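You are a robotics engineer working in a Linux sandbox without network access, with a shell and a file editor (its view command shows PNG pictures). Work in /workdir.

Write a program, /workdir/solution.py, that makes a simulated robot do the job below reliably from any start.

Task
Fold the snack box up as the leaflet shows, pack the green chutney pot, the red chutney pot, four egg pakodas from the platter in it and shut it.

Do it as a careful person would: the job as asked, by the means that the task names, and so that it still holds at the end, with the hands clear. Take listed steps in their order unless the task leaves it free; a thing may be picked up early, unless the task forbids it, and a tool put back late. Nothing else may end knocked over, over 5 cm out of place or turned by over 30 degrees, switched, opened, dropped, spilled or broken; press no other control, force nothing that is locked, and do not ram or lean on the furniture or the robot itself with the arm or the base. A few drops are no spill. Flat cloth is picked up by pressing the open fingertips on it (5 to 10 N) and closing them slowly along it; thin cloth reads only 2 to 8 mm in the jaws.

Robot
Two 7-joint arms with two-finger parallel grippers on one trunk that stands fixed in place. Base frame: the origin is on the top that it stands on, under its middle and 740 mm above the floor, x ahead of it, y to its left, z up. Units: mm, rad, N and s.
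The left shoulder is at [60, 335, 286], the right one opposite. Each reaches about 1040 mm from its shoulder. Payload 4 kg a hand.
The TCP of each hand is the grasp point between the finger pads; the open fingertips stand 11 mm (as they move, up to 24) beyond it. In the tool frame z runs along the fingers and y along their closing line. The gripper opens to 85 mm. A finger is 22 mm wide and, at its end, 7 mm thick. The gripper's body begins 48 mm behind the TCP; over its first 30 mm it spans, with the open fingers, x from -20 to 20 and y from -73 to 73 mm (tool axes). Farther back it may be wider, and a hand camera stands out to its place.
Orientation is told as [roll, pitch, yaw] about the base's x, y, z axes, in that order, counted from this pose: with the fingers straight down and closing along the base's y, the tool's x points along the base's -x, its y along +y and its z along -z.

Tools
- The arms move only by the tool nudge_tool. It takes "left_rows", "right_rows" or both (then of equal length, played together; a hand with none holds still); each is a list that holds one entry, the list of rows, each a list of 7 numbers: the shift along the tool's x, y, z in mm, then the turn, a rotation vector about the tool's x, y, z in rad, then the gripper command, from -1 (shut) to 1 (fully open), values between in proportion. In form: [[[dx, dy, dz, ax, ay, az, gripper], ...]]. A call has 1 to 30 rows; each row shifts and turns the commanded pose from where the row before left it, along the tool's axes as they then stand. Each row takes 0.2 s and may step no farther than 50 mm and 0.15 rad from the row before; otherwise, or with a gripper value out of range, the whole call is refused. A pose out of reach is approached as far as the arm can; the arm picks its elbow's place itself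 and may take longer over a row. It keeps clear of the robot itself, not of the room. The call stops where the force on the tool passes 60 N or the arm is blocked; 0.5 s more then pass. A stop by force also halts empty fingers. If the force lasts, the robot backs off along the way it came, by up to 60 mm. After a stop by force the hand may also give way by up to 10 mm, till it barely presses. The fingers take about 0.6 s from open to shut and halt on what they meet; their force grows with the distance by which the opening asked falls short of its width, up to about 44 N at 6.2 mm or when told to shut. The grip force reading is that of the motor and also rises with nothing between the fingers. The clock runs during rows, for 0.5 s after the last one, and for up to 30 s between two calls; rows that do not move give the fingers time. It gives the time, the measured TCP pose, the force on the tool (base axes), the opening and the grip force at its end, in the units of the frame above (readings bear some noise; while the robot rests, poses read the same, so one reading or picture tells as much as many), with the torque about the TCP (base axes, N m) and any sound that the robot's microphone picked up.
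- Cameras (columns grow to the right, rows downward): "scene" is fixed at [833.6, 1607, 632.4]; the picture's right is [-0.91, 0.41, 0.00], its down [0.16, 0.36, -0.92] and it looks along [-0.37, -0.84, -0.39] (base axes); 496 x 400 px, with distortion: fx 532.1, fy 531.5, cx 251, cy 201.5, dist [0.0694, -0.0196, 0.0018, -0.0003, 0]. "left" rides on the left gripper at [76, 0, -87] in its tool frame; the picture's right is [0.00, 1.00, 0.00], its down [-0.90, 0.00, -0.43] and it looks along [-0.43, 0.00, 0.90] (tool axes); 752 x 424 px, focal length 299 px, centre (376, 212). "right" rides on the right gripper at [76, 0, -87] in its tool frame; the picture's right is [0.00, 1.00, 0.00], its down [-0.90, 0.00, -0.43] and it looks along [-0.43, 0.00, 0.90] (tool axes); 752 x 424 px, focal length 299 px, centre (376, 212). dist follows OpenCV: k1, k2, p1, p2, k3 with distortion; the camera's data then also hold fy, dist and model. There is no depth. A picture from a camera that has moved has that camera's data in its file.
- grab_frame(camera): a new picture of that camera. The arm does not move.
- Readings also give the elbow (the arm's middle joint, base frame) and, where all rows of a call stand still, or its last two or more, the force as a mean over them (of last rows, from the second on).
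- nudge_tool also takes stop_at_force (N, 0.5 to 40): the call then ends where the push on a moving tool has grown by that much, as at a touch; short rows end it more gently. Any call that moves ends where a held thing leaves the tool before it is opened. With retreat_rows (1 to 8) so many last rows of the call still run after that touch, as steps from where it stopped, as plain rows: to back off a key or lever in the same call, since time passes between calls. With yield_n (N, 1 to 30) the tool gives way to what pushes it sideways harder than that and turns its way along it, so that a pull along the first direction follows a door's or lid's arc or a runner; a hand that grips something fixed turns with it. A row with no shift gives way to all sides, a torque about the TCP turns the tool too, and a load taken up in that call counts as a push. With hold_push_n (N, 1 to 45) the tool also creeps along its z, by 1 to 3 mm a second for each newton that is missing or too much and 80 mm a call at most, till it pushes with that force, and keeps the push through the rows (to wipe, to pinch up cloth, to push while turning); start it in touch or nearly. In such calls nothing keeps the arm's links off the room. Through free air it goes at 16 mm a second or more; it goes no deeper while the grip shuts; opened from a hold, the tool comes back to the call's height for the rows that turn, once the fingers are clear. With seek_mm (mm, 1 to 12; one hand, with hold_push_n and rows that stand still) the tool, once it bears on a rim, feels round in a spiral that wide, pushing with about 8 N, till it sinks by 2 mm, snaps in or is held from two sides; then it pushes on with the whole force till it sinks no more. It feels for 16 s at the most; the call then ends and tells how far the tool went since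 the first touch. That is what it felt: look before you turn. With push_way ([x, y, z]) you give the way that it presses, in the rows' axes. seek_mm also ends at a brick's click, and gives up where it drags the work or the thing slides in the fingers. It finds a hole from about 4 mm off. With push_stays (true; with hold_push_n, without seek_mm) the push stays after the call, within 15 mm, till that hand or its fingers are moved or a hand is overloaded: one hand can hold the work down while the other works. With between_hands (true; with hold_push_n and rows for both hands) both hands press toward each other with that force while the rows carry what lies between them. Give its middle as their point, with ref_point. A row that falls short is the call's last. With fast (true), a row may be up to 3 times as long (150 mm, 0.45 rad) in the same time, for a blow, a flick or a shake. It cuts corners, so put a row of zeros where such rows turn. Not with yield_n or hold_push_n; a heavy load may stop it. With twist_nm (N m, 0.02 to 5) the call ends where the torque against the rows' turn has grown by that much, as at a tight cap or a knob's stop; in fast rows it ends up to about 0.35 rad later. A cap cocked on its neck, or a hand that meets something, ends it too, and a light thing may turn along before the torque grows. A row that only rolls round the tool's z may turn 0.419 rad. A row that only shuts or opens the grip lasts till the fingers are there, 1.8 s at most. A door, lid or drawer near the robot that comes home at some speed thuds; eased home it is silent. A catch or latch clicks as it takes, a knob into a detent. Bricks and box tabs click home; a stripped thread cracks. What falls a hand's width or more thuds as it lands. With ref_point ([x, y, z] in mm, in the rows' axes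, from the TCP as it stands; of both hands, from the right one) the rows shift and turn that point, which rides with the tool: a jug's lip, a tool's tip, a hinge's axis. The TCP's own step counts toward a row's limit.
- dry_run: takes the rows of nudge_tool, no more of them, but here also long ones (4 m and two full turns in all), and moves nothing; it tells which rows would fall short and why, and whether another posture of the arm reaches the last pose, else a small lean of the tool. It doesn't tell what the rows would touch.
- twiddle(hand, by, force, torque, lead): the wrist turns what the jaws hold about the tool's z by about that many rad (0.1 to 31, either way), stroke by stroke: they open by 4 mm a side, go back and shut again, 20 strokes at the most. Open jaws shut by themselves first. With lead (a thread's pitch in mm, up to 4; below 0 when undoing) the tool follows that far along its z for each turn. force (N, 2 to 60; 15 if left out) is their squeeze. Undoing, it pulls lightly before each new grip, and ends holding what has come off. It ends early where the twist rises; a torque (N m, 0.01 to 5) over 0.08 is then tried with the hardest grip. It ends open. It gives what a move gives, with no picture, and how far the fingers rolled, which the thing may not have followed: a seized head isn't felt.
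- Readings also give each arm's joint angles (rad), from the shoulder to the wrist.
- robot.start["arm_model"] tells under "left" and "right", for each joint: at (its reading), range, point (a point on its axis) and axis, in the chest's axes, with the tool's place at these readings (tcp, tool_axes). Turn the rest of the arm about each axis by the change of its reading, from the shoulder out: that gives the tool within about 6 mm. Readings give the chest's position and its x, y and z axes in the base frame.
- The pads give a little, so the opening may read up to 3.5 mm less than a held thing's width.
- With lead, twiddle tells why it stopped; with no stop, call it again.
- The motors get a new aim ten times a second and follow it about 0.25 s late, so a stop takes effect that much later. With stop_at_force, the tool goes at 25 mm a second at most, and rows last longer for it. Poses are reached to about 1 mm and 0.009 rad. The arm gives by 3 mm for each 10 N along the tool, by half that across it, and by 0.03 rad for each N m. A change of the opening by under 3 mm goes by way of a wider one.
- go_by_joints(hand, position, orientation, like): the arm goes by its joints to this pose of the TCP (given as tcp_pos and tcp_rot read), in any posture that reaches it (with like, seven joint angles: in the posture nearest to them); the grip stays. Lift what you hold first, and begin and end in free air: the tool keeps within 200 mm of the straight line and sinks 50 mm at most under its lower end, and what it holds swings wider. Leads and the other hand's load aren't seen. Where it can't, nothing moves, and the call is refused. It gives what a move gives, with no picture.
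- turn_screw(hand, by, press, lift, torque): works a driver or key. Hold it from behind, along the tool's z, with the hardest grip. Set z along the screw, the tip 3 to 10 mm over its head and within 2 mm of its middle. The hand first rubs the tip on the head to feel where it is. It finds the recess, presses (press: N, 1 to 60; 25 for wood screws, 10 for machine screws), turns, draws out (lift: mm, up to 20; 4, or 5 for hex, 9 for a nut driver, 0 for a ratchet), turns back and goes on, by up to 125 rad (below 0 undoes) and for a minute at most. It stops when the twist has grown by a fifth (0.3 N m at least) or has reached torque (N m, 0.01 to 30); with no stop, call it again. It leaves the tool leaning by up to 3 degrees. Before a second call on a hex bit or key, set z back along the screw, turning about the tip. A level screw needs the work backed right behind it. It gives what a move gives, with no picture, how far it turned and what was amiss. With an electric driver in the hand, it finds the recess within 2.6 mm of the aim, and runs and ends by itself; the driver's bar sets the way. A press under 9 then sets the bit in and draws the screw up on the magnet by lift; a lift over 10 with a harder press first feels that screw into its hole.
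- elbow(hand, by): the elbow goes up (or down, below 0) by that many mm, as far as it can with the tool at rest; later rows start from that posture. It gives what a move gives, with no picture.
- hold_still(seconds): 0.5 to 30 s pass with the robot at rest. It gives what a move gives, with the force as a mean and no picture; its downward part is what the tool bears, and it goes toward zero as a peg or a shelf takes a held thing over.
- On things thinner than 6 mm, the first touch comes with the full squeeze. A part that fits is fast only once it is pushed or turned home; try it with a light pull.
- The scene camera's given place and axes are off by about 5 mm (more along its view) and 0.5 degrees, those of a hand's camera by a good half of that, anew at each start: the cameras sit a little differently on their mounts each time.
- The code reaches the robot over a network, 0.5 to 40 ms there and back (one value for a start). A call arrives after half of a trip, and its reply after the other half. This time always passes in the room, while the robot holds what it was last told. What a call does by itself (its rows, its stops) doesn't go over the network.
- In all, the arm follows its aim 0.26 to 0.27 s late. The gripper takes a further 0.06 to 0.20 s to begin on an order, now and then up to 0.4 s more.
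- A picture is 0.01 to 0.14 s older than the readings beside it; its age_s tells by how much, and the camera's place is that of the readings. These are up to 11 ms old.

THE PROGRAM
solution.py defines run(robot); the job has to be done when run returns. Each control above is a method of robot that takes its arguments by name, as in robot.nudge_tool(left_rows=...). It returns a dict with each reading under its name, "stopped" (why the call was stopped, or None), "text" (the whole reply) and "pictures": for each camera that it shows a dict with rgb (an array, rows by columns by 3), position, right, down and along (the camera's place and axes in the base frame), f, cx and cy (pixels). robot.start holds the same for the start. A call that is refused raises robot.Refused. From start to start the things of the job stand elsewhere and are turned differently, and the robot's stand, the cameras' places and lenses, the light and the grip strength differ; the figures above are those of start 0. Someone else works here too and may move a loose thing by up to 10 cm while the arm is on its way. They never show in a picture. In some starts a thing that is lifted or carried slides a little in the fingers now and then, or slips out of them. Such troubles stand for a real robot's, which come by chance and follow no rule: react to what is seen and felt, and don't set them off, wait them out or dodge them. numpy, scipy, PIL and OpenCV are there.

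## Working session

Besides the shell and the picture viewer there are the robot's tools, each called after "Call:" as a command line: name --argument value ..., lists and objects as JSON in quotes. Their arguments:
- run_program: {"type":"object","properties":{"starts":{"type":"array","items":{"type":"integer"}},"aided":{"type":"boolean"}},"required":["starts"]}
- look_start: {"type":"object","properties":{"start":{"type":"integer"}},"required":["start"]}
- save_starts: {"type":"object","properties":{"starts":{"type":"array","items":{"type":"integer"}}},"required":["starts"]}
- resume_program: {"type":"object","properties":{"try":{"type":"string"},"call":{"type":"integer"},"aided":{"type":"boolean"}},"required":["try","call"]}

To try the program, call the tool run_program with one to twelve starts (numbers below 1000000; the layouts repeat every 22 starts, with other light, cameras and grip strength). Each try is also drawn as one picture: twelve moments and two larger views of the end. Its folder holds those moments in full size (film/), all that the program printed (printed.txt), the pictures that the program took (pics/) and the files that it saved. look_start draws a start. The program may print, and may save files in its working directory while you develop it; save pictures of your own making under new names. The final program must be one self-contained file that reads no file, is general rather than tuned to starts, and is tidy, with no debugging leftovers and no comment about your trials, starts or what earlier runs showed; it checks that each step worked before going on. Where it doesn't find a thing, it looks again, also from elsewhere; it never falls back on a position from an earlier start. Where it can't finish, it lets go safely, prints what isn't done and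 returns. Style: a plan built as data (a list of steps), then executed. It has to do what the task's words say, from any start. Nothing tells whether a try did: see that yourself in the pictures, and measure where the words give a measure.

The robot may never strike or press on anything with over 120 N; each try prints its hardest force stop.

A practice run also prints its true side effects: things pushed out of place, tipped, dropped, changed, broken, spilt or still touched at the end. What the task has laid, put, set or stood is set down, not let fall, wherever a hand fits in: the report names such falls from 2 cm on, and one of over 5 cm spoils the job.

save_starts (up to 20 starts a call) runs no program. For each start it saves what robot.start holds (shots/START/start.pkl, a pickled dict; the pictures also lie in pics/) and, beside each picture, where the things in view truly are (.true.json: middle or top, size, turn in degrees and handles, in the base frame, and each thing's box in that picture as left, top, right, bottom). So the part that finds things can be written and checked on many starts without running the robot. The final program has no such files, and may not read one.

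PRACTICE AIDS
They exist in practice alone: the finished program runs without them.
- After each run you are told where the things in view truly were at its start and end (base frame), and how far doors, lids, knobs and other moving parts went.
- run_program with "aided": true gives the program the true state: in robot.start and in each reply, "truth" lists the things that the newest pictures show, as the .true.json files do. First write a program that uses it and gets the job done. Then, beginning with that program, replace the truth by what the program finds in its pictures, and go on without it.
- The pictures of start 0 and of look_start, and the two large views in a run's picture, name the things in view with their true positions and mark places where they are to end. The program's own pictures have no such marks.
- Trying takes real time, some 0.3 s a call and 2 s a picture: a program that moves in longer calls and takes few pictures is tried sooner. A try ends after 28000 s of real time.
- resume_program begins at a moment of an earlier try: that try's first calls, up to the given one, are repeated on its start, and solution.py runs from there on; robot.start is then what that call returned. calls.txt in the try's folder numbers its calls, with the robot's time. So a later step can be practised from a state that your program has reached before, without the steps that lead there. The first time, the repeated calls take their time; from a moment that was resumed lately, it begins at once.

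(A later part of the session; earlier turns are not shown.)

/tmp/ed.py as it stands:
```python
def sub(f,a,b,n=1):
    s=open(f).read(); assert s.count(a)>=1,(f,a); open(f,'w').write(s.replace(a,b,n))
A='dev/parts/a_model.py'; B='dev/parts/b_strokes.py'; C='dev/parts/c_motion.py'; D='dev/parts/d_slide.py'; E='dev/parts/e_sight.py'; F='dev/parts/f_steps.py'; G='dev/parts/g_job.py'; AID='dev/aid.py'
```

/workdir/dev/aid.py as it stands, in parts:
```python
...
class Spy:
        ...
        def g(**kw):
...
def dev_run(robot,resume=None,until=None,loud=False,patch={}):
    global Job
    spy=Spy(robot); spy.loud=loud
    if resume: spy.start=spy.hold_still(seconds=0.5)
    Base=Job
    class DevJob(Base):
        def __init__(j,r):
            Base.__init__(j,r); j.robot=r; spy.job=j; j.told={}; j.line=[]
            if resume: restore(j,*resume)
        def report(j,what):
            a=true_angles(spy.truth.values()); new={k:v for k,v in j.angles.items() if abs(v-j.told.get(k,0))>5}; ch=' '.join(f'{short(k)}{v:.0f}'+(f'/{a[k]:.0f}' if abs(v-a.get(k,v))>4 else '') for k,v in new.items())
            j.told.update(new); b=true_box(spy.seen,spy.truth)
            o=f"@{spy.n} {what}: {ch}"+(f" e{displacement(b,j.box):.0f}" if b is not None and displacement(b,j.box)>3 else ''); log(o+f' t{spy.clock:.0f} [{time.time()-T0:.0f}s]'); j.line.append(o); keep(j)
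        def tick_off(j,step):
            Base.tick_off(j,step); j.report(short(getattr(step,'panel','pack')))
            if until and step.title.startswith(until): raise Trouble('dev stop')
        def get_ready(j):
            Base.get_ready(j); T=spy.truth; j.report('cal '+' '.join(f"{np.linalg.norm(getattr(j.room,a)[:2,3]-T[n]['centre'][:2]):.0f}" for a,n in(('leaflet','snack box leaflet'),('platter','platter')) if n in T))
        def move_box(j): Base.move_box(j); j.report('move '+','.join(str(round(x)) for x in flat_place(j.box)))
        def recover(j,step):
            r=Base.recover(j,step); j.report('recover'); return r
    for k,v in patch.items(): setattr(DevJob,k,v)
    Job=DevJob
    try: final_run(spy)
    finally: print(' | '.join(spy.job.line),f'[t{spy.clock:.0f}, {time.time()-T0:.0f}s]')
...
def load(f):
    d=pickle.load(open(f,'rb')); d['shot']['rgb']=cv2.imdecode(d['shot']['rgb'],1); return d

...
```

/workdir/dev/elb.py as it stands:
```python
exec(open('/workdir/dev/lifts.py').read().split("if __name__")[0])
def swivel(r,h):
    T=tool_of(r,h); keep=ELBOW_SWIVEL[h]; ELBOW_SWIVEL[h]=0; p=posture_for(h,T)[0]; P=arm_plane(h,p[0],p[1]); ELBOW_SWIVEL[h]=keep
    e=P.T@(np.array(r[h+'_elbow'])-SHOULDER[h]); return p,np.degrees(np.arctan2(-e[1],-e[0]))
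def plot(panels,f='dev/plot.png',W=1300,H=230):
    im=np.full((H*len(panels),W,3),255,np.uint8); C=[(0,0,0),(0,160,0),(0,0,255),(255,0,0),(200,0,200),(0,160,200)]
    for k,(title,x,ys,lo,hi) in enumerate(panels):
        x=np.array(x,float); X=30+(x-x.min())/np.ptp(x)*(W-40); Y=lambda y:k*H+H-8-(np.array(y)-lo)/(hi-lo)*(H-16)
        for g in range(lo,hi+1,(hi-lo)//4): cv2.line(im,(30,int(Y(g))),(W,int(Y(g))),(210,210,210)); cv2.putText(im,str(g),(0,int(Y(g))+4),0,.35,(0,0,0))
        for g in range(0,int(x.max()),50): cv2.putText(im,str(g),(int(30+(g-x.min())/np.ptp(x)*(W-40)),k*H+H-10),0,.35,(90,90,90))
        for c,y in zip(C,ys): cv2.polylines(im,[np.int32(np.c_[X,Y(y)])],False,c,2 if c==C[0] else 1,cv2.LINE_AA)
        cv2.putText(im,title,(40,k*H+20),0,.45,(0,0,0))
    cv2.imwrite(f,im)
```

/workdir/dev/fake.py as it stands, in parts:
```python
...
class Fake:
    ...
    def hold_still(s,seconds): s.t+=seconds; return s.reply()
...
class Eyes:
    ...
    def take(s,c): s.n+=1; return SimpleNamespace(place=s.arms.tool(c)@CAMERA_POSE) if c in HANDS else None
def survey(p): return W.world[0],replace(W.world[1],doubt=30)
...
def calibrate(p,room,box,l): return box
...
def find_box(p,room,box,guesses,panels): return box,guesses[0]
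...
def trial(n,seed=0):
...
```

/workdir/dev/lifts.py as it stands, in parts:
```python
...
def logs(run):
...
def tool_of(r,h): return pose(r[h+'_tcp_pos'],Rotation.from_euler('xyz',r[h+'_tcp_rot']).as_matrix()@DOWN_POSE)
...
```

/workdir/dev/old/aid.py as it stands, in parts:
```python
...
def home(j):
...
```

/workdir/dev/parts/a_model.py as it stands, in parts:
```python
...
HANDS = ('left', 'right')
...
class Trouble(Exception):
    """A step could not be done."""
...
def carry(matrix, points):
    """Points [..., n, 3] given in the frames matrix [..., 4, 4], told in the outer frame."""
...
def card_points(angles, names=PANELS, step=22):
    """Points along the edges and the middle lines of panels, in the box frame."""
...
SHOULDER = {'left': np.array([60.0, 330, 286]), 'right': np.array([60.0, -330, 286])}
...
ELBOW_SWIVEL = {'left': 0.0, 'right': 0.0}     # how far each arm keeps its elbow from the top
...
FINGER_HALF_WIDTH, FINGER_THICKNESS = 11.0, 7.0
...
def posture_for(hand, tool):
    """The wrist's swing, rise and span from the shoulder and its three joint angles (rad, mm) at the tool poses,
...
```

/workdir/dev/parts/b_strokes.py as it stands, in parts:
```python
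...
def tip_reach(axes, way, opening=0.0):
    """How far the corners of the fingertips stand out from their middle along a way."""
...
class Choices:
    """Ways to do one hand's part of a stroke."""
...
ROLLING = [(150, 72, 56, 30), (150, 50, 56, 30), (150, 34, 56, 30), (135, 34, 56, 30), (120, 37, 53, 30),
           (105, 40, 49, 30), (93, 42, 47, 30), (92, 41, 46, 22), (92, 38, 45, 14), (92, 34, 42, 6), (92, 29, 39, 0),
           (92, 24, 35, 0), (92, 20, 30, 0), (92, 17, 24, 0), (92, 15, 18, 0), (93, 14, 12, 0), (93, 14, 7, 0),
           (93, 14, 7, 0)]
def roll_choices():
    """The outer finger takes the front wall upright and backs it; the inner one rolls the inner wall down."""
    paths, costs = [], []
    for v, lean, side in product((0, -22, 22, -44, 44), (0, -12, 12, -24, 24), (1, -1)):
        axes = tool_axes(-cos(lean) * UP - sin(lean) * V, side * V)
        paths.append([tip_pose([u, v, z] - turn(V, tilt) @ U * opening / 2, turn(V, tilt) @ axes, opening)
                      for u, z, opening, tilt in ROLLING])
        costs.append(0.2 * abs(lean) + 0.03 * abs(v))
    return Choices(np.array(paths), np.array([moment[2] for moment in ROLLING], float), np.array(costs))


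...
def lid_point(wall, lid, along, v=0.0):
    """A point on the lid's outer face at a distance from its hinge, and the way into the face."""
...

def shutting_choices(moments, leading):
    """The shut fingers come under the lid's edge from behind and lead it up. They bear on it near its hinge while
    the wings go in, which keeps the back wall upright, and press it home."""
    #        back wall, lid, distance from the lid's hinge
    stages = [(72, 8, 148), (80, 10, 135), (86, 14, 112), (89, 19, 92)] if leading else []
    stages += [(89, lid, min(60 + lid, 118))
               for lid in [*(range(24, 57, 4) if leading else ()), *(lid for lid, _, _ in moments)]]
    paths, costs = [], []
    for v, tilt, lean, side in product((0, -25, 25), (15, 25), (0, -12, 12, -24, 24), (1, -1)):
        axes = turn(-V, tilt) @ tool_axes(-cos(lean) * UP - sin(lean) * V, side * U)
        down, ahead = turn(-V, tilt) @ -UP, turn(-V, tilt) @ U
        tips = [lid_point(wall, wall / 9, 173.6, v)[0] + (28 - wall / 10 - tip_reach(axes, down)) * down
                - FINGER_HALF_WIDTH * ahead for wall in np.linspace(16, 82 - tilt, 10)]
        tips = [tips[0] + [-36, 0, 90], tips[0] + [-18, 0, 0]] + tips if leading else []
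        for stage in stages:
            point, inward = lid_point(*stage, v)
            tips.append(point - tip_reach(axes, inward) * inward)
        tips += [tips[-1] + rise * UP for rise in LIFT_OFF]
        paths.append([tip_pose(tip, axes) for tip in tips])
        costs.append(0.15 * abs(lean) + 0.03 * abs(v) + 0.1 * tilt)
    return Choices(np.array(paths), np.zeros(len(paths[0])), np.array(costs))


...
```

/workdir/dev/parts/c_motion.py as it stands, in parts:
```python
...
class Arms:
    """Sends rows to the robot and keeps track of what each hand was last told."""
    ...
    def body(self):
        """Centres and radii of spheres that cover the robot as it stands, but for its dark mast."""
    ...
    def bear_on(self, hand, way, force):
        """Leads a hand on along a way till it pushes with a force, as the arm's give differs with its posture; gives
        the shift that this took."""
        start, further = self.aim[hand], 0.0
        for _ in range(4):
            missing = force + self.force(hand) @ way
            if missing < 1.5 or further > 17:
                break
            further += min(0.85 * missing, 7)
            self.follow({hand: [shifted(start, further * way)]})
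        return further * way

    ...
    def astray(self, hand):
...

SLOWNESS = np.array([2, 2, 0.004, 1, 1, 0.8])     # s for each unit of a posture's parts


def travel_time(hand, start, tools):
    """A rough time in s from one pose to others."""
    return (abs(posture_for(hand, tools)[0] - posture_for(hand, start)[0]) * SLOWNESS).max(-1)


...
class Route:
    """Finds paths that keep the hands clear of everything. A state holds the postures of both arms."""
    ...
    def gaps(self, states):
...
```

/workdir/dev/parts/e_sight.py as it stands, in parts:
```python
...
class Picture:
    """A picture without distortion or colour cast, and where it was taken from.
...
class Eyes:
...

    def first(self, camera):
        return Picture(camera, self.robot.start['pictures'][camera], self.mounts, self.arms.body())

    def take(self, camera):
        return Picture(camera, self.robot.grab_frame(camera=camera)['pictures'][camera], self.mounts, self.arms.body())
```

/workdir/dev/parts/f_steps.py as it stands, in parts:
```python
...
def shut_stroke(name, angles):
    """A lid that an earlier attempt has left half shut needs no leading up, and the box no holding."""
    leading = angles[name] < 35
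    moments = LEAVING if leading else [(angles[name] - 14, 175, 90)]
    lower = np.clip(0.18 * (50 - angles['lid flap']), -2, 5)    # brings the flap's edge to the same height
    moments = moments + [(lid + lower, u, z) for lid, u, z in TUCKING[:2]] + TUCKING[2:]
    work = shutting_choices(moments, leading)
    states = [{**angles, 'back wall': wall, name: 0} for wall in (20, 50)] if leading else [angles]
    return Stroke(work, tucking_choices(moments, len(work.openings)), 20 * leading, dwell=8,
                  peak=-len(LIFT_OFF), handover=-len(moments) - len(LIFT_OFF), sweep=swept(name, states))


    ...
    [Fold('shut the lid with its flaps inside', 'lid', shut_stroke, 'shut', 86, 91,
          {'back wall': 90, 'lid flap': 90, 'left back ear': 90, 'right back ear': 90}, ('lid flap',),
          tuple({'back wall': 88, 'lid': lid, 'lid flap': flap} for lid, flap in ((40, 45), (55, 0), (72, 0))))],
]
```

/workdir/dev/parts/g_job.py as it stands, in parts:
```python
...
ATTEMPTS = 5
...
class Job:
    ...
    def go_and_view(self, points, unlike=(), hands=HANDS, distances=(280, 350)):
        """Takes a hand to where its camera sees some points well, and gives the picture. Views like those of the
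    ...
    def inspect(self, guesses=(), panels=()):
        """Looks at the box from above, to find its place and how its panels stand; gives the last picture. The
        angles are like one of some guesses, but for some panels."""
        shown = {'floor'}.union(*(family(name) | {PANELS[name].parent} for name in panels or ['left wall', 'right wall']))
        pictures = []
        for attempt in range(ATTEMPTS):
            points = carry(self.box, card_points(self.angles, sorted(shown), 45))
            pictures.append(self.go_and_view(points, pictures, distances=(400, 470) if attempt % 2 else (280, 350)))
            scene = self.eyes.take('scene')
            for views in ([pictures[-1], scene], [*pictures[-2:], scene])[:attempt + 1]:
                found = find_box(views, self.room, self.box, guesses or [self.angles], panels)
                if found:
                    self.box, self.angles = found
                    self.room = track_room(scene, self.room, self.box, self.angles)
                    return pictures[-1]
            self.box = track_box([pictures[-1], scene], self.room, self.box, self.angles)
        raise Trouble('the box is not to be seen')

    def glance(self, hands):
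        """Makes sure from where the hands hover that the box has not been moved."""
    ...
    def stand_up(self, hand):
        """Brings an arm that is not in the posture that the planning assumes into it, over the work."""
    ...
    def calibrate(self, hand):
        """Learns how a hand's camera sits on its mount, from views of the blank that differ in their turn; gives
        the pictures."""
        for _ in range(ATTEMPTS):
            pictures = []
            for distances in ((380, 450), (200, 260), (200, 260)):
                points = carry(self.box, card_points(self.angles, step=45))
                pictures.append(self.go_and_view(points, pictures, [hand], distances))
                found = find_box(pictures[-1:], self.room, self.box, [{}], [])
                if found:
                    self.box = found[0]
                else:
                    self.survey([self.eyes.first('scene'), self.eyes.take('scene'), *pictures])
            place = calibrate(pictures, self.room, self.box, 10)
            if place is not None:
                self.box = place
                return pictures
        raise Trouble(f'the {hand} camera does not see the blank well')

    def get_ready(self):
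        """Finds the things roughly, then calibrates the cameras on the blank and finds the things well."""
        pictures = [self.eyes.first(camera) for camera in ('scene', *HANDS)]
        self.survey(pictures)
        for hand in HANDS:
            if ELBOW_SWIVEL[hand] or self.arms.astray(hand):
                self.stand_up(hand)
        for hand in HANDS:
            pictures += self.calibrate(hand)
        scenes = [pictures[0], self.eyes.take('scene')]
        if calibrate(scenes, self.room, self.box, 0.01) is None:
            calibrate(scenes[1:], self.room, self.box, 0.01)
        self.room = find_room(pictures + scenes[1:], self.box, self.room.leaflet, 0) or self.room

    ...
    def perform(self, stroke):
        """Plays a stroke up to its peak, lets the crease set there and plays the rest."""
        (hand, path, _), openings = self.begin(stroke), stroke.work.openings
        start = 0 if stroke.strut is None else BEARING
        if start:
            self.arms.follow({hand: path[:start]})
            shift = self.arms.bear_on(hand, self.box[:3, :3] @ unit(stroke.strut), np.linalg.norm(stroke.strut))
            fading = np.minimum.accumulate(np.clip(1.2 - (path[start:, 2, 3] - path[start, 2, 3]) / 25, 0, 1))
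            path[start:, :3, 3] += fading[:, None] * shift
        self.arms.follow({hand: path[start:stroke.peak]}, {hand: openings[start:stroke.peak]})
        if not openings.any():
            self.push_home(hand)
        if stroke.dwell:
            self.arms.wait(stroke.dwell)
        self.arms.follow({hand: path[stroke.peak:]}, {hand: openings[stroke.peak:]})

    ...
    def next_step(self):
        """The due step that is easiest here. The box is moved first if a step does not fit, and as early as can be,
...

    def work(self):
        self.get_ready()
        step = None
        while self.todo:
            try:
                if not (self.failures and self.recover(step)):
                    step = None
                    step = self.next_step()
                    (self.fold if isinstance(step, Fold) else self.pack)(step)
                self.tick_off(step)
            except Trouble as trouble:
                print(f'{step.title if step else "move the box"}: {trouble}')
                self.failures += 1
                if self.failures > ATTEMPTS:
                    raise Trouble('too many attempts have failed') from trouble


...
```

Call:
resume_program --try "071_start11" --call 272 --aided true

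```text
start 11: the program ran to its end; ended at 873 s after 235 calls; force stops 0; side effects: none; picture: runs/073_start11/film.png
truly, at the start (base frame, mm): snack box middle [233.0, 423.0, 2.0], turned 145.0 degrees; green chutney pot middle [483.0, 702.0, 26.0], turned 31.0 degrees; snack box inside top [232.0, 422.0, 3.0], turned 145.0 degrees; red chutney pot middle [549.0, 742.0, 26.0], turned 31.0 degrees; egg pakoda middle [593.0, 670.0, 25.0], turned 61.0 degrees; egg pakoda middle [526.0, 630.0, 25.0], turned -9.0 degrees; egg pakoda middle [632.0, 605.0, 25.0], turned -79.0 degrees; egg pakoda middle [566.0, 565.0, 25.0], turned -149.0 degrees; platter middle [557.0, 655.0, 6.0], turned 31.0 degrees; snack box inner wall middle [334.0, 570.0, 2.0], turned to -0.0 degrees (shut 90.0, open 0.0); snack box left front ear middle [392.0, 456.0, 2.0], turned to -0.0 degrees (shut 90.0, open 0.0); snack box wall top middle [317.0, 545.0, 2.0], turned to -0.0 degrees (shut 90.0, open 0.0); snack box front wall middle [300.0, 521.0, 2.0], turned to -0.0 degrees (shut 90.0, open 0.0); snack box right front ear middle [206.0, 584.0, 2.0], turned to -0.0 degrees (shut 90.0, open 0.0); snack box left side middle [326.0, 359.0, 2.0], turned to 0.0 degrees (shut 90.0, open 0.0); snack box right side middle [139.0, 488.0, 2.0], turned to 0.0 degrees (shut 90.0, open 0.0)
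truly, at the end (base frame, mm): snack box inside top [460.0, 382.0, 3.0], turned 117.0 degrees; snack box lid middle [456.0, 379.0, 53.0], turned to 93.2 degrees (shut 90.0, open 0.0); snack box leaflet middle [468.0, 139.0, 133.0], turned -151.0 degrees; snack box right lid wing middle [421.0, 454.0, 32.0], turned to 88.0 degrees (shut 90.0, open 0.0); snack box right side middle [422.0, 460.0, 28.0], turned to 89.4 degrees (shut 90.0, open 0.0); snack box wall top middle [541.0, 423.0, 55.0], turned to 75.7 degrees (shut 90.0, open 0.0); snack box lid flap middle [533.0, 419.0, 30.0], turned to 86.6 degrees (shut 90.0, open 0.0); snack box inner wall middle [537.0, 421.0, 30.0], turned to 103.3 degrees (shut 90.0, open 0.0); snack box back wall middle [380.0, 340.0, 28.0], turned to 87.7 degrees (shut 90.0, open 0.0); snack box front wall middle [544.0, 425.0, 28.0], turned to 89.7 degrees (shut 90.0, open 0.0); snack box left lid wing middle [496.0, 307.0, 32.0], turned to 88.0 degrees (shut 90.0, open 0.0); snack box left side middle [502.0, 305.0, 28.0], turned to 89.4 degrees (shut 90.0, open 0.0); platter middle [557.0, 655.0, 6.0], turned 31.0 degrees
truly, parts that move: snack box inner wall turns from 90 (shut) to 0 (open) degrees: -0 at the start, -0 to 103.3 on the way, 103.3 at the end; snack box left front ear turns from 90 (shut) to 0 (open) degrees: -0 at the start, -0 to 89.9 on the way, 89.9 at the end; snack box wall top turns from 90 (shut) to 0 (open) degrees: -0 at the start, -0 to 80.7 on the way, 75.7 at the end; snack box front wall turns from 90 (shut) to 0 (open) degrees: -0 at the start, -0 to 89.7 on the way, 89.7 at the end; snack box right front ear turns from 90 (shut) to 0 (open) degrees: -0 at the start, -0 to 89.7 on the way, 89.7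 at the end; snack box left side turns from 90 (shut) to 0 (open) degrees: 0 at the start, 0 to 89.4 on the way, 89.4 at the end; snack box right side turns from 90 (shut) to 0 (open) degrees: 0 at the start, 0 to 89.6 on the way, 89.4 at the end; snack box right back ear turns from 90 (shut) to 0 (open) degrees: 81.4 at the start, 81.4 to 89.5 on the way, 89.5 at the end
crease the right wing: the right wing stands at 12 degrees
#324 t607 nudg6 | R -257,-1,11 F1,1,3 w49 g2 de21 stopped in row 6 (right hand): the arm was blocked
#325 t609 nudg6 | R -258,-1,11 F0,0,1 w50 g0 de32 stopped in row 6 (right hand): the arm was blocked
#326 t611 nudg6 | R -258,-1,11 F1,-1,2 w50 g0 de36 stopped in row 6 (right hand): the arm was blocked
The box is folded, packed and shut.
@298 recover: lw88 lfe90 lbe80 rfe90 rbe82 rw89 iw95 fw90 wt85/81 lf54 rwg13/0 | @317 rwg: rwg86 | @338 lwg: lwg86/1 | @357 bw: bw36/-0 | @380 move 463,388,23:  | @397 p:  | @412 p:  | @427 p:  e4 | @445 p:  | @461 p:  e3 | @476 p:  | @507 l: lbe94/84 rbe94/90 lf90 l94 bw88 [t873, 776s]
```

```bash
cd /workdir; cat /tmp/fake1.txt | cut -c1-300 | tail -12; dev/lg 073_start11 273 290 120; dev/lg 073_start11 299 330 120 | grep -v elbo
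```

```text
2 ok sim 592s calls 327 pics 127 cpu 58s [L239,448,-56] rw lw lfe rfe iw fw fw [L279,308,-104] rbe [L319,368,46] lbe [L219,228,-98] lf lw rw bw [L339,548,-62] p p p p p p l
9 FAIL no hand can get a view of the work sim 15s calls 10 pics 2 cpu 11s 
10 ok sim 571s calls 313 pics 131 cpu 61s [L239,435,-39] rw lw lfe [L299,335,27] rfe iw fw fw [R379,395,15] lbe [L339,415,-27] rbe [L219,275,-111] lf rw lw bw [L319,475,-93] p p p p p p l
#274 t527 elbo0 | R 75,117,159 F0,-1,-0 w50 g0 de5 
#275 t530 n6 | L -258,-26,72 F-0,-1,0 w50 g0 de60 | R -246,145,74 F-0,0,0 w0 g28 de19 
#276 t531 elbo0 | L -258,-25,73 F0,-1,-0 w50 g0 de50  left hand OOR: row 1
#280 t533 n4 | L -259,-26,3 F2,0,6 w51 g1 de46 
#281 t534 n6 | L -259,-25,3 F5,-3,37 w52 g11 de46 
#282 t536 n7 | L -259,-25,3 F4,-3,38 w52 g11 de46 | R -246,138,3 F0,8,2 w0 g28 de20 
#283 t537 n1 | L -259,-25,3 F5,-2,39 w52 g12 de46 | R -246,138,3 F-1,14,2 w0 g29 de21 
#284 t538 n1 | L -259,-25,3 F4,-4,39 w52 g12 de46 | R -246,138,3 F-1,16,1 w0 g29 de20 
#285 t543 n24 | L -259,-25,2 F5,-3,38 w52 g12 de43 | R -245,64,25 F0,0,0 w0 g28 de25 
#286 t552 hold0 | L -259,-25,2 F3,-2,36 w52 g11 de44 | R -245,65,25 F-0,1,0 w0 g28 de25 
#287 t554 n5 | L -259,-25,2 F4,-2,37 w52 g11 de44 | R -245,108,77 F1,0,0 w0 g28 de21 
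#288 t555 n3 | L -258,-25,8 F-1,0,1 w53 g0 de51 LT3l
#289 t556 n2 | L -256,-26,80 F1,0,1 w50 g0 de58 
#290 t557 elbo0 | L -256,-26,79 F-1,-1,0 w50 g0 de23  left hand OOR: row 1
#299 t567 n6 | L -258,-26,72 F-0,1,0 w50 g0 de46 | R -246,144,76 F-0,1,1 w0 g28 de19 
#303 t568 n4 | L -258,-24,3 F0,0,7 w51 g1 de38 
#304 t570 n6 | L -259,-24,2 F5,-1,38 w53 g12 de34 
#305 t572 n7 | L -259,-24,3 F5,-3,38 w53 g12 de34 | R -247,138,3 F1,7,4 w0 g28 de19 
#306 t573 n1 | L -259,-24,2 F4,-1,37 w53 g12 de34 | R -247,137,3 F1,12,4 w0 g29 de20 
#307 t574 n1 | L -259,-24,2 F4,-2,38 w53 g12 de34 | R -247,137,3 F-1,16,2 w0 g29 de21 
#308 t579 n24 | L -259,-24,2 F3,-2,37 w53 g11 de34 | R -247,68,28 F1,1,4 w0 g28 de30 
#309 t580 n1 | L -259,-24,2 F4,-1,38 w53 g12 de34 | R -247,63,22 F-1,2,4 w0 g28 de23 
#310 t580 n1 | L -259,-24,2 F4,-1,38 w53 g12 de34 | R -246,64,23 F-2,1,2 w0 g28 de24 
#311 t589 hold0 | L -259,-24,2 F5,-1,38 w53 g12 de34 | R -246,64,23 F-1,2,3 w0 g28 de24 
#312 t591 n5 | L -259,-24,2 F5,-2,38 w53 g12 de34 | R -245,110,74 F-0,0,-0 w0 g28 de23 
#313 t592 n3 | L -259,-26,7 F-1,1,-0 w50 g0 de31 LT3l
#314 t593 n2 | L -256,-24,79 F-0,-0,0 w50 g0 de38 
#315 t596 n7 | L -133,64,166 F-1,-0,-0 w50 g0 de20 | R 88,22,238 F1,-0,-1 w0 g28 de10 
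@317 rwg: rwg86 t596 [216s]
#318 t600 n6 | L -235,-47,112 F-0,0,1 w0 g30 de13 | R -129,-18,138 F0,-1,0 w51 g0 de22 
#319 t602 n4 | L -266,-145,75 F-0,1,0 w0 g29 de13 | R -258,-1,80 F1,0,1 w51 g0 de34 
#323 t604 n4 | R -257,-1,10 F1,1,1 w51 g0 de14 
#324 t607 n6 | R -257,-1,11 F1,1,3 w49 g2 de21 stopped in row 6 (right hand): the arm was blocked
#325 t609 n6 | R -258,-1,11 F0,0,1 w50 g0 de32 stopped in row 6 (right hand): the arm was blocked
#326 t611 n6 | R -258,-1,11 F1,-1,2 w50 g0 de36 stopped in row 6 (right hand): the arm was blocked
#327 t613 n6 | R -259,-0,11 F9,1,32 w51 g8 de45 
#328 t615 n7 | L -267,-137,2 F-0,-17,6 w0 g29 de9 | R -260,1,11 F9,2,39 w52 g10 de47 
#329 t620 n24 | L -267,-65,24 F-0,-3,5 w0 g30 de17 | R -261,2,11 F10,2,39 w52 g10 de46 
#330 t621 n1 | L -267,-63,22 F-0,-1,4 w0 g30 de16 | R -261,2,11 F10,2,40 w52 g9 de46 
```

View /workdir/runs/073_start11/film.png

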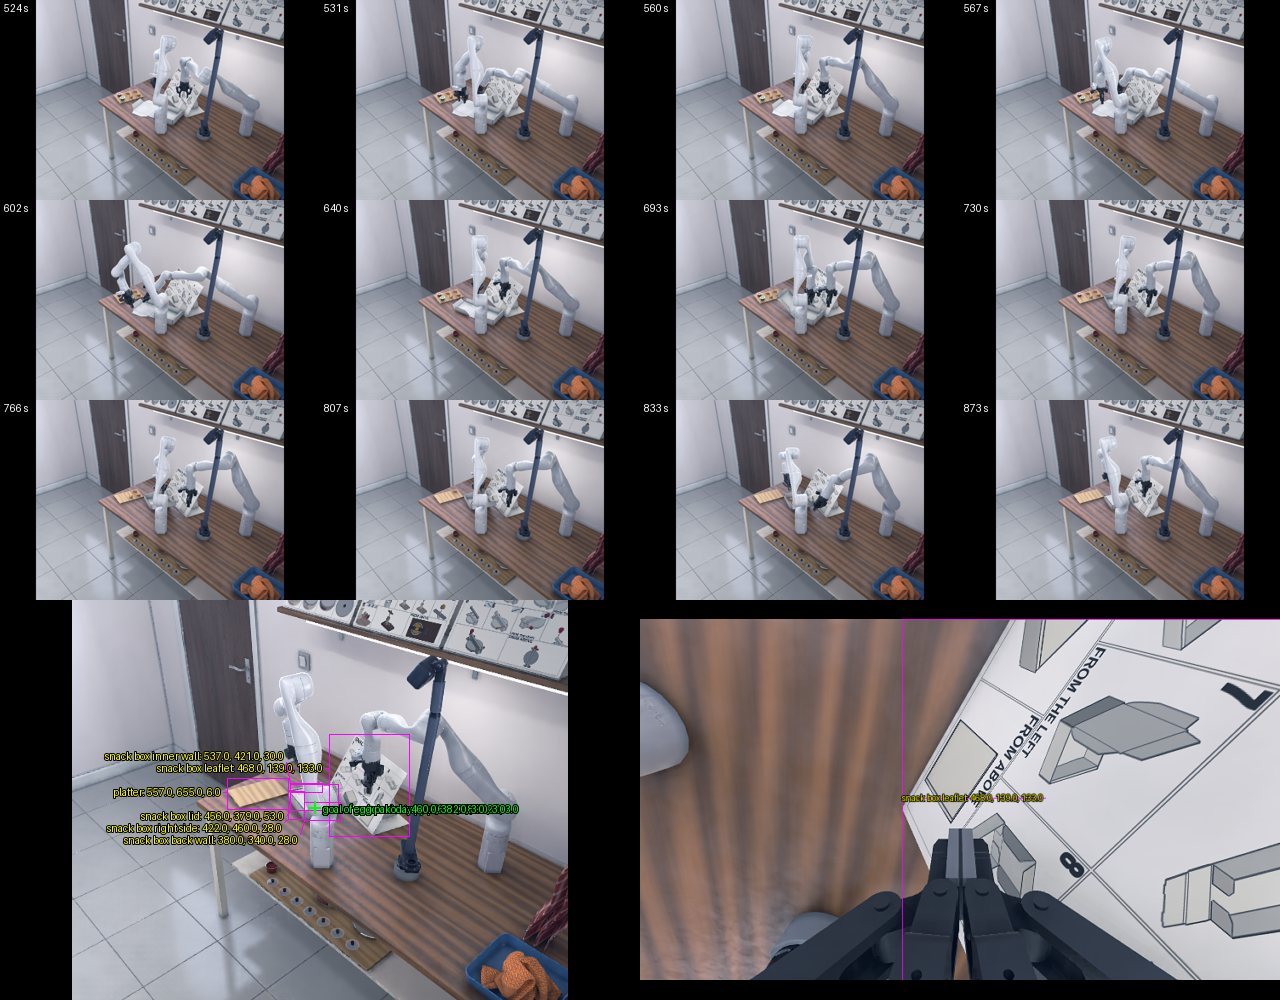

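```bash
cd /workdir; cat dev/fake.py | cut -c1-220; python - <<'E'
exec(open('/workdir/dev/elb.py').read())
L=logs('073_start11'); r=L[324]; print(r['text'][:260]); 
ELBOW_SWIVEL['right']=-32
for h in HANDS: print(h,np.degrees(r[h+'_joint angles']).round(),r[h+'_elbow'],posture_for(h,tool_of(r,h)))
E
```

```text
"""kinematic stand-in: planning only"""
exec(open('/workdir/dev/lib.py').read())
from types import SimpleNamespace
class Fake:
    Refused=KeyError
    def __init__(s,n):
        s.start=pickle.load(open(f'/workdir/shots/{n%22}/start.pkl','rb')); s.r={k:v for k,v in s.start.items() if k!='pictures'}; s.r['stopped']=None; s.t=0; s.calls=0
        s.T={h:pose(s.r[h+'_tcp_pos'],Rotation.from_euler('xyz',s.r[h+'_tcp_rot']).as_matrix()@DOWN_POSE) for h in HANDS}
    def reply(s):
        for h in HANDS: s.r[h+'_tcp_pos']=s.T[h][:3,3].copy(); s.r[h+'_tcp_rot']=Rotation.from_matrix(s.T[h][:3,:3]@DOWN_POSE).as_euler('xyz')
        for h in HANDS: s.r[h+'_elbow']=arm_spheres(h,posture_for(h,s.T[h])[0])[2]
        s.r['text']=''; s.calls+=1; s.r['heard']='click'; return dict(s.r)
    def nudge_tool(s,**k):
        for h in HANDS:
            if h+'_rows' in k:
                rows=k[h+'_rows'][0]
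                for r in rows: s.T[h]=s.T[h]@pose(r[:3],Rotation.from_rotvec(r[3:6]).as_matrix())
                w=(r[6]+1)*42.5; s.r[h+'_opening']=max(w,3) ; s.r[h+'_finger_force']=20 if w<43 else 0; s.r[h+'_ft_force']=[0,0,k.get('hold_push_n',0)]
        s.t+=0.2*len(rows)+0.5; return s.reply()
    def hold_still(s,seconds): s.t+=seconds; return s.reply()
    def go_by_joints(s,hand,position,orientation,like): s.T[hand]=pose(position,Rotation.from_euler('xyz',orientation).as_matrix()@DOWN_POSE); return s.reply()
W=SimpleNamespace()
class Eyes:
    def __init__(s,robot,arms): s.arms=arms; s.n=0; W.left=[('green',(-39,78)),('red',(39,78))]+[('pakoda',p) for p in product((-39,39),(-82,-6))]
    def first(s,c): return None
    def take(s,c): s.n+=1; return SimpleNamespace(place=s.arms.tool(c)@CAMERA_POSE) if c in HANDS else None
def survey(p): return W.world[0],replace(W.world[1],doubt=30)
def find_room(*a): return W.world[1]
def calibrate(p,room,box,l): return box
def track_room(p,room,box,angles): return room
def find_box(p,room,box,guesses,panels): return box,guesses[0]
def track_box(p,room,box,angles): return box
def find_food(p,room,box,middle,span,plainly):
    if plainly: return sorted([(k,carry(room.platter,np.array([[*p,12.]]))[0]) for k,p in W.left],key=lambda x:np.linalg.norm(x[1]-middle))
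    if middle[2]>10: W.left.remove(min(W.left,key=lambda x:np.linalg.norm(carry(room.platter,np.array([[*x[1],12.]]))[0]-middle)))
    return [(k,middle) for k in('green','red','pakoda')]
def trial(n,seed=0):
    rb=Fake(n); ELBOW_SWIVEL.update(left=0.,right=0.); j=Job(rb); box,room=world(n); out=[]; t0=time.time()
    if seed:
        g=np.random.default_rng(seed*100+n)
        for _ in range(200):
            b=shifted(box,g.uniform(40,100)*level(g.uniform(0,360))); pts=card_points({})
            if room.card_room(b,pts,pts[:0])>0 and room.on_table(carry(b,PANELS['floor'].outline))>-30: box=b; break
    W.world=box,room
    do,sl=j.tick_off,j.slide
    def do2(step): do(step); out.append(''.join(w[0] for w in getattr(step,'panel','p').split()))
    def sl2(h,g,p,o): sl(h,g,p,o); out.append(f"[{h[0].upper()}{','.join(str(round(x)) for x in flat_place(j.box))}]")
    j.tick_off,j.slide=do2,sl2
    try: j.work(); res='ok'
    except Trouble as e: res=f'FAIL {e}'
    print(n,res,f'sim {rb.t:.0f}s calls {rb.calls} pics {j.eyes.n} cpu {time.time()-t0:.0f}s',' '.join(out),flush=True)
if __name__=='__main__':
    for a in sys.argv[1:]: trial(*map(int,a.split(':')))
clock: 606.7
left_tcp_pos: [261.1, 584.2, 96.1]
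left_tcp_rot: [-0.419, 0.005, -0.531]
left_ft_force: [-0.5, 0.4, 0.1]
left_mean force: [0.09, 0.06, 0.05]
left_wrist_torque: [0.01, 0.03, 0.03]
left_opening: 0.0
left_finger_force: 29.7
left_joint angles: [-0.962
left [-55.  37.  -2. 104.  -1.  63. -95.] [198.7, 541.2, 622.5] (array([  0.9,   0.2, 458.8,  -0. ,   1.1,  -1.6]), np.float64(78.02273142158151))
right [-113.  -75. -158.   45.  -70.   37.   71.] [198.1, 54.2, 394.7] (array([  1.1,  -0.1, 679.1,   1.4,   0.7,  -1.2]), np.float64(46.93873621016064))
```

```bash
cd /workdir; python - <<'E'
exec(open('/tmp/ed.py').read())
sub(G,"            fading = np.minimum.accumulate(np.clip(1.2 - (path[start:, 2, 3] - path[start, 2, 3]) / 25, 0, 1))\n            path[start:, :3, 3] += fading[:, None] * shift\n","            path[start:, :3, 3] += np.interp(np.arange(len(path) - start), [8, 14], [1, 0])[:, None] * shift\n")
sub(C,"if missing < 1.5 or","if missing < 1.2 or")
E
cat > /tmp/d9.py <<'E'
exec(open('/workdir/dev/fake.py').read().split("if __name__")[0])
P0=Route.plan
def plan(s,starts,goals,rng):
    try: r=P0(s,starts,goals,rng); print('way',{h:(g[:3,3].round(),len(r[h])) for h,g in goals.items()}); return r
    except NoWay:
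        ends=np.array([[posture_for(hand, tools[hand])[0] for hand in HANDS] for tools in (starts, starts | goals)])
        print('NOWAY',{h:g[:3,3].round() for h,g in goals.items()},s.gaps(ends).round(),np.degrees(ends[:,:,0]).round().ravel()); raise
Route.plan=plan
trial(9)
E
OMP_NUM_THREADS=1 python /tmp/d9.py 2>&1 | tr -d '\n' | sed 's/array//g; s/  */ /g; s/way\|NOWAY/\n&/g' | cut -c1-250 | head -12; python - <<'E'
import pickle
for n in (1,4,9,2):
    s=pickle.load(open(f'/workdir/shots/{n}/start.pkl','rb')); print(n,s['left_joint angles'][:3],s['right_joint angles'][:3],s['left_tcp_pos'],s['right_tcp_pos'])
E
```

```text
way {'left': (([ 214., -147., 322.]), 18), 'right': (([163., 36., 180.]), 18)}
way {'left': (([ 108., -208., 169.]), 14), 'right': (([-53., 116., 260.]), 14)}
NOWAY {'left': ([ 73., -172., 163.]), 'right': ([-248., -108., 180.])} [[ 26. 95. 137. 15. 95. 229. 49.] [ 25. 95. 121. 30. 95. 149. 91.]] [-75. 104. -86. 144.]
NOWAY {'left': ([ 53., -134., 141.]), 'right': ([-248., -108., 180.])} [[ 26. 95. 137. 15. 95. 229. 49.] [ 5. 95. 105. 30. 95. 149. 137.]] [-75. 104. -97. 144.]
NOWAY {'left': ([ 74., -155., 156.]), 'right': ([-248., -108., 180.])} [[ 26. 95. 137. 15. 95. 229. 49.] [ 35. 95. 113. 30. 95. 149. 105.]] [-75. 104. -94. 144.]9 FAIL no hand can get a view of the work sim 15s calls 10 pics 2 cpu 12s 
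1 [0.88, 0.644, 0.169] [-0.403, 0.424, 0.353] [452.9, -79.9, 308.6] [441.3, -609.7, 271.7]
4 [-0.161, 0.126, 0.375] [0.852, 0.361, 0.066] [380.5, 498.2, 332.1] [376.2, 1.5, 309.9]
9 [-0.384, 0.358, 0.36] [0.899, 0.471, 0.005] [418.7, 592.9, 277.0] [371.2, 61.1, 291.7]
2 [0.201, 0.202, 0.665] [-1.421, -0.63, -0.885] [407.5, 454.4, 272.0] [363.9, -257.8, 244.2]
```

```bash
cd /workdir; python - <<'E'
exec(open('/tmp/ed.py').read())
sub(C,'''    """A rough time in s from one pose to others."""
    return (abs(posture_for(hand, tools)[0] - posture_for(hand, start)[0]) * SLOWNESS).max(-1)
''','''    """A rough time in s from one pose to others. An arm has to draw in to swing past the mast."""
    first, others = posture_for(hand, start)[0], posture_for(hand, tools)[0]
    behind = [-np.sign(SHOULDER[hand][1]) * posture[..., 0] > MAST_SWING for posture in (first, others)]
    return (abs(others - first) * SLOWNESS).max(-1) + 8 * (behind[0] != behind[1])
''')
sub(C,"# s for each unit of a posture's parts\n","# s for each unit of a posture's parts\nMAST_SWING = 1.9                                  # rad\n")
sub(G,'''        for _ in range(ATTEMPTS):
            pictures = []
            for distances in ((380, 450), (200, 260), (200, 260)):
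                points = carry(self.box, card_points(self.angles, step=45))
                pictures.append(self.go_and_view(points, pictures, [hand], distances))
                found = find_box(pictures[-1:], self.room, self.box, [{}], [])
                if found:
                    self.box = found[0]
                else:
                    self.survey([self.eyes.first('scene'), self.eyes.take('scene'), *pictures])
            place = calibrate(pictures, self.room, self.box, 10)
            if place is not None:
                self.box = place
                return pictures
        raise Trouble(f'the {hand} camera does not see the blank well')
''','''        pictures = []
        for distances in ((380, 450), (200, 260), (200, 260)):
            points = carry(self.box, card_points(self.angles, step=45))
            pictures.append(self.go_and_view(points, pictures, [hand], distances))
            found = find_box(pictures[-1:], self.room, self.box, [{}], [])
            if found:
                self.box = found[0]
            else:
                self.survey([self.eyes.first['scene'], self.eyes.take('scene'), *pictures])
        place = calibrate(pictures, self.room, self.box, 10)
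        if place is None:
            raise Trouble(f'the {hand} camera does not see the blank well')
        self.box = place
        return pictures
''')
sub(G,'''        pictures = [self.eyes.first(camera) for camera in ('scene', *HANDS)]
        self.survey(pictures)
        for hand in HANDS:
            if ELBOW_SWIVEL[hand] or self.arms.astray(hand):
                self.stand_up(hand)
''','''        pictures = list(self.eyes.first.values())
        self.survey(pictures + [self.eyes.take(camera) for camera in self.eyes.first if self.failures])
        for hand in HANDS:
            if ELBOW_SWIVEL[hand] and not self.failures or self.arms.astray(hand):
                self.stand_up(hand)
''')
sub(E,'''
    def first(self, camera):
        return Picture(camera, self.robot.start['pictures'][camera], self.mounts, self.arms.body())
''','''        self.first = {camera: Picture(camera, robot.start['pictures'][camera], self.mounts, arms.body())
                      for camera in self.mounts}
''')
sub(G,'''    def work(self):
        self.get_ready()
        step = None
        while self.todo:
            try:
                if not (self.failures and self.recover(step)):
                    step = None
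                    step = self.next_step()
                    (self.fold if isinstance(step, Fold) else self.pack)(step)
                self.tick_off(step)
            except Trouble as trouble:
                print(f'{step.title if step else "move the box"}: {trouble}')
''','''    def work(self):
        step, ready = None, False
        while self.todo:
            try:
                if not ready:
                    self.get_ready()
                    ready, self.failures = True, 0
                if not (self.failures and self.recover(step)):
                    step = None
                    step = self.next_step()
                    (self.fold if isinstance(step, Fold) else self.pack)(step)
                self.tick_off(step)
            except Trouble as trouble:
                print(f'{step.title if step else "get set"}: {trouble}')
''')
sub('dev/fake.py',"    def first(s,c): return None\n","    first=dict.fromkeys(('scene',*HANDS))\n")
sub('dev/fake.py',"s.r[h+'_ft_force']=[0,0,k.get('hold_push_n',0)]","s.r[h+'_ft_force']=[0,0,k.get('hold_push_n',0)]")
sub('dev/fake.py',"W=SimpleNamespace()","W=SimpleNamespace(); Arms.bear_on=lambda s,h,w,f:0*w")
sub(AID,"    if resume: spy.start=spy.hold_still(seconds=0.5)\n","    if resume: spy.start=dict(spy.hold_still(seconds=0.5),pictures={c:robot.grab_frame(camera=c)['pictures'][c] for c in('scene',*HANDS)}); spy.n+=3\n")
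E
(OMP_NUM_THREADS=1 python dev/fake.py 9 1 3 6 8 > /tmp/fake1.txt 2>&1 &) ; OMP_NUM_THREADS=1 timeout 500 python dev/fake.py 4 12 13 15 16 2>&1 | cut -c1-260; sleep 20; cut -c1-260 /tmp/fake1.txt
```

```text
4 ok sim 546s calls 288 pics 119 cpu 48s [L162,-158,56] rw lw lfe rfe iw fw fw [R282,42,62] rbe lbe rw lw lf bw p p p p p p [R282,2,80] l
12 ok sim 517s calls 274 pics 119 cpu 49s [R317,358,13] rw lw rfe lfe iw fw fw [R457,358,25] lbe rbe rw lf lw [L297,438,-23] bw p p p p p p l
13 ok sim 550s calls 301 pics 123 cpu 60s [R314,434,13] rw lw rfe lfe iw fw fw [L254,214,-119] rbe [R274,254,-125] lbe lw lf rw bw [L354,454,-77] p p p p p p l
15 ok sim 588s calls 309 pics 127 cpu 68s [L258,440,-57] rw lw lfe rfe iw fw fw [L238,200,-111] rbe [L378,400,15] lbe [L238,200,-117] lf lw rw bw [L338,500,-81] p p p p p p l
16 ok sim 556s calls 305 pics 127 cpu 63s [R262,437,37] rw lw rfe lfe iw fw [L282,337,31] fw [L282,317,-107] rbe lbe [R242,257,-95] lf rw lw bw [L302,477,-107] p p p p p p l
9 ok sim 715s calls 349 pics 131 cpu 171s [L-123,-322,167] [R77,-542,-103] lw rw lfe rfe iw fw [R157,-462,-31] fw [R197,-542,89] lbe rbe [R97,-762,-121] rw lw lf [R257,-502,95] bw p p p p p p l
1 ok sim 593s calls 307 pics 127 cpu 78s [R163,213,-60] lw rw [R243,173,-96] lfe rfe iw fw fw [R243,13,-90] rbe lbe lf lw [L243,353,84] rw bw [R243,33,-90] p p p p p p l
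```

```bash
cd /workdir; cut -c1-230 /tmp/fake1.txt | tail -3; dev/lg 071_start14 146 172 125 | sed 's/stopped in row \([0-9]*\) (\(.\)[a-z]* hand): the held.*/LT\1\2/'; dev/lg 071_start14 179 195 125| sed 's/stopped in row \([0-9]*\) (\(.\)[a-z]* hand): the held.*/LT\1\2/'
```

```text
9 ok sim 715s calls 349 pics 131 cpu 171s [L-123,-322,167] [R77,-542,-103] lw rw lfe rfe iw fw [R157,-462,-31] fw [R197,-542,89] lbe rbe [R97,-762,-121] rw lw lf [R257,-502,95] bw p p p p p p l
1 ok sim 593s calls 307 pics 127 cpu 78s [R163,213,-60] lw rw [R243,173,-96] lfe rfe iw fw fw [R243,13,-90] rbe lbe lf lw [L243,353,84] rw bw [R243,33,-90] p p p p p p l
3 ok sim 538s calls 285 pics 127 cpu 64s [L247,352,5] lw rw rfe lfe iw fw fw [L507,352,-13] rbe [L427,372,17] lbe [L507,352,-13] rw lf lw bw p p p p p p [L287,452,-73] l
#146 t300 n6 | L 126,45,93 F0,-1,0 w56 g0 de11 | R -45,-32,72 F-1,-0,0 w0 g24 de11 
#150 t302 n4 | R -45,-32,3 F-0,1,5 w0 g20 de23 
#151 t303 n5 | R -45,-31,3 F-6,-7,26 w0 g20 de23 
#152 t308 n18 | L 87,44,15 F-2,1,0 w13 g16 de71 | R -44,-31,3 F-4,-4,25 w0 g19 de23 
#153 t309 n3 | R -47,-33,64 F0,1,-0 w0 g24 de19 
#154 t310 n1 | R -44,-32,79 F0,0,0 w0 g24 de25 
#155 t312 n3 | R 85,-63,83 F-1,-0,0 w0 g24 de8 
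#156 t313 n3 | R 88,-64,60 F1,1,3 w0 g24 de12 
#157 t314 n5 | R 92,-63,57 F0,-4,31 w0 g24 de11 
#158 t315 n3 | L 89,44,14 F-0,-0,-0 w9 g8 de69 | R 93,-63,56 F1,-2,35 w0 g24 de13 
#159 t316 n3 | L 89,44,14 F0,2,11 w9 g8 de71 | R 93,-63,56 F1,-2,35 w0 g24 de13 
#160 t318 n3 | L 89,44,10 F-0,1,10 w9 g9 de73 | R 93,-63,56 F1,-2,34 w0 g24 de13 
#161 t319 n3 | L 89,44,11 F-2,-0,-0 w13 g0 de75 | R 93,-63,56 F1,-2,34 w0 g24 de13 
#162 t320 n3 | L 89,44,11 F-0,0,-0 w9 g13 de75 | R 96,-63,54 F8,-0,31 w0 g24 de14 
#163 t321 n3 | L 89,44,11 F0,0,14 w9 g13 de78 | R 96,-63,53 F6,-0,33 w0 g24 de10 
#164 t322 n3 | L 89,44,11 F-1,-1,-1 w13 g0 de74 | R 96,-63,53 F6,0,35 w0 g24 de10 
#165 t324 n3 | L 89,44,11 F-0,-0,0 w9 g29 de78 | R 96,-63,53 F7,-0,34 w0 g24 de10 
#166 t325 n3 | L 89,44,11 F-1,-0,0 w13 g0 de78 | R 96,-63,53 F6,-0,34 w0 g24 de10 
#167 t327 n4 | L 89,44,12 F-1,-0,0 w35 g0 de76 | R 96,-63,53 F6,-1,34 w0 g24 de10 
#168 t329 n2 | R 79,-66,54 F-1,-0,3 w0 g24 de11 
#169 t330 n1 | R 87,-65,81 F0,0,1 w0 g24 de11 
#170 t331 n3 | L 89,45,81 F0,0,-0 w35 g0 de37 
#171 t333 n8 | L 214,111,157 F-0,-0,-0 w35 g0 de46 | R 53,-55,178 F-1,0,-0 w0 g23 de28 
#179 t343 n10 | L 126,22,93 F1,-0,1 w56 g0 de24 | R -46,-33,74 F-0,0,0 w0 g24 de101 
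#180 t344 elbo0 | R -45,-33,73 F1,0,0 w0 g24 de103  right hand out of reach, approached as far as the arm can: row 1
#184 t345 n4 | R -44,-31,6 F-0,-2,4 w0 g20 de112 
#185 t347 n5 | R -44,-31,5 F-4,-4,26 w0 g20 de113 
#186 t351 n18 | L 88,23,16 F-1,2,7 w9 g13 de74 | R -44,-31,5 F-4,-5,26 w0 g20 de113 
#187 t352 n3 | R -45,-35,64 F0,-0,-1 w0 g24 de102 
#188 t353 n1 | R -45,-32,82 F-1,-0,1 w0 g24 de98 
#189 t354 n3 | R 87,-62,83 F-1,1,-0 w0 g24 de79 
#190 t355 n3 | R 87,-65,62 F-1,-1,0 w0 g24 de80 
#191 t357 n5 | R 88,-65,60 F-4,-3,32 w0 g20 de85 
#192 t358 n3 | L 89,23,14 F-0,3,6 w10 g13 de77 | R 88,-65,59 F-6,-3,35 w0 g20 de86 
#193 t359 n3 | L 89,23,13 F-1,5,15 w10 g14 de71 | R 88,-65,59 F-7,-3,34 w0 g20 de87  heard: click, click
#194 t362 n4 | L 89,23,14 F-1,-1,0 w34 g0 de71 | R 91,-65,58 F-2,-1,36 w0 g20 de87 
#195 t363 n2 | R 85,-69,59 F1,1,6 w0 g24 de76 
```

```bash
cd /workdir; python - <<'E'
exec(open('/tmp/ed.py').read())
sub(B,"costs.append(0.2 * abs(lean) + 0.03 * abs(v))\n    return Choices(np.array(paths), np.array([moment[2] for moment in ROLLING]","costs.append(0.2 * abs(lean) + 0.004 * v ** 2)\n    return Choices(np.array(paths), np.array([moment[2] for moment in ROLLING]")
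sub(B,'''def shutting_choices(moments, leading):
    """The shut fingers come under the lid's edge from behind and lead it up. They bear on it near its hinge while
    the wings go in, which keeps the back wall upright, and press it home."""
    #        back wall, lid, distance from the lid's hinge
    stages = [(72, 8, 148), (80, 10, 135), (86, 14, 112), (89, 19, 92)] if leading else []
    stages += [(89, lid, min(60 + lid, 118))
               for lid in [*(range(24, 57, 4) if leading else ()), *(lid for lid, _, _ in moments)]]
''','''def shutting_choices(moments, leading, bent):
    """The shut fingers come under the lid's edge from behind and lead it up. They bear on it near its hinge while
    the wings go in, which keeps the back wall upright, and press it home. The more the lid's own crease is bent
    already, the nearer they bear."""
    #        back wall, lid, distance from the lid's hinge
    stages = [(72 - bent, 8 + bent, 148), (80 - bent, 10 + bent, 135 - 1.5 * bent),
              (86 - bent / 2, 14 + bent, 112 - 1.8 * bent), (89, 19 + 0.8 * bent, 92 - 1.4 * bent),
              *((89, lid, 60 + lid - 1.6 * bent) for lid in np.linspace(24 + 0.7 * bent, 56, 9))] if leading else []
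    stages += [(89, lid, min(60 + lid - (1.6 * bent if lid < 60 else 0), 118)) for lid, _, _ in moments]
''')
sub(B,'''        tips = [lid_point(wall, wall / 9, 173.6, v)[0] + (28 - wall / 10 - tip_reach(axes, down)) * down
                - FINGER_HALF_WIDTH * ahead for wall in np.linspace(16, 82 - tilt, 10)]
''','''        tips = [lid_point(slope - bent, bent + slope / 9, 173.6, v)[0] - FINGER_HALF_WIDTH * ahead
                + (28 - slope / 10 - tip_reach(axes, down)) * down for slope in np.linspace(16 + bent / 2, 82 - tilt, 10)]
''')
sub(F,'''    leading = angles[name] < 35
''','''    leading = angles[name] < 35 or angles['back wall'] < 72
''')
sub(F,"work = shutting_choices(moments, leading)","work = shutting_choices(moments, leading, np.clip(angles[name], 0, 42) * leading)")
sub(F,"tuple({'back wall': 88, 'lid': lid, 'lid flap': flap} for lid, flap in ((40, 45), (55, 0), (72, 0))))],",
 "tuple({'back wall': wall, 'lid': lid, 'lid flap': flap}\n                for wall, lid, flap in ((20, 45, 54), (55, 30, 54), (88, 40, 45), (88, 55, 0), (88, 72, 0))))],")
sub(F,"'left back ear': 90, 'right back ear': 90}, ('lid flap',),","'left back ear': 90, 'right back ear': 90},\n          ('back wall', 'lid flap'),")
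E
OMP_NUM_THREADS=1 python dev/fake.py 0 | cut -c1-200
cat > solution.py <<'E'
exec(open('/workdir/dev/aid.py').read())
def run(robot): dev_run(robot)
E
```

```text
0 ok sim 568s calls 302 pics 123 cpu 57s [R255,400,28] rw lw rfe lfe iw fw fw [L495,460,10] rbe [L255,420,-170] lbe lf lw rw bw p p p p p p [L255,440,-104] l
```

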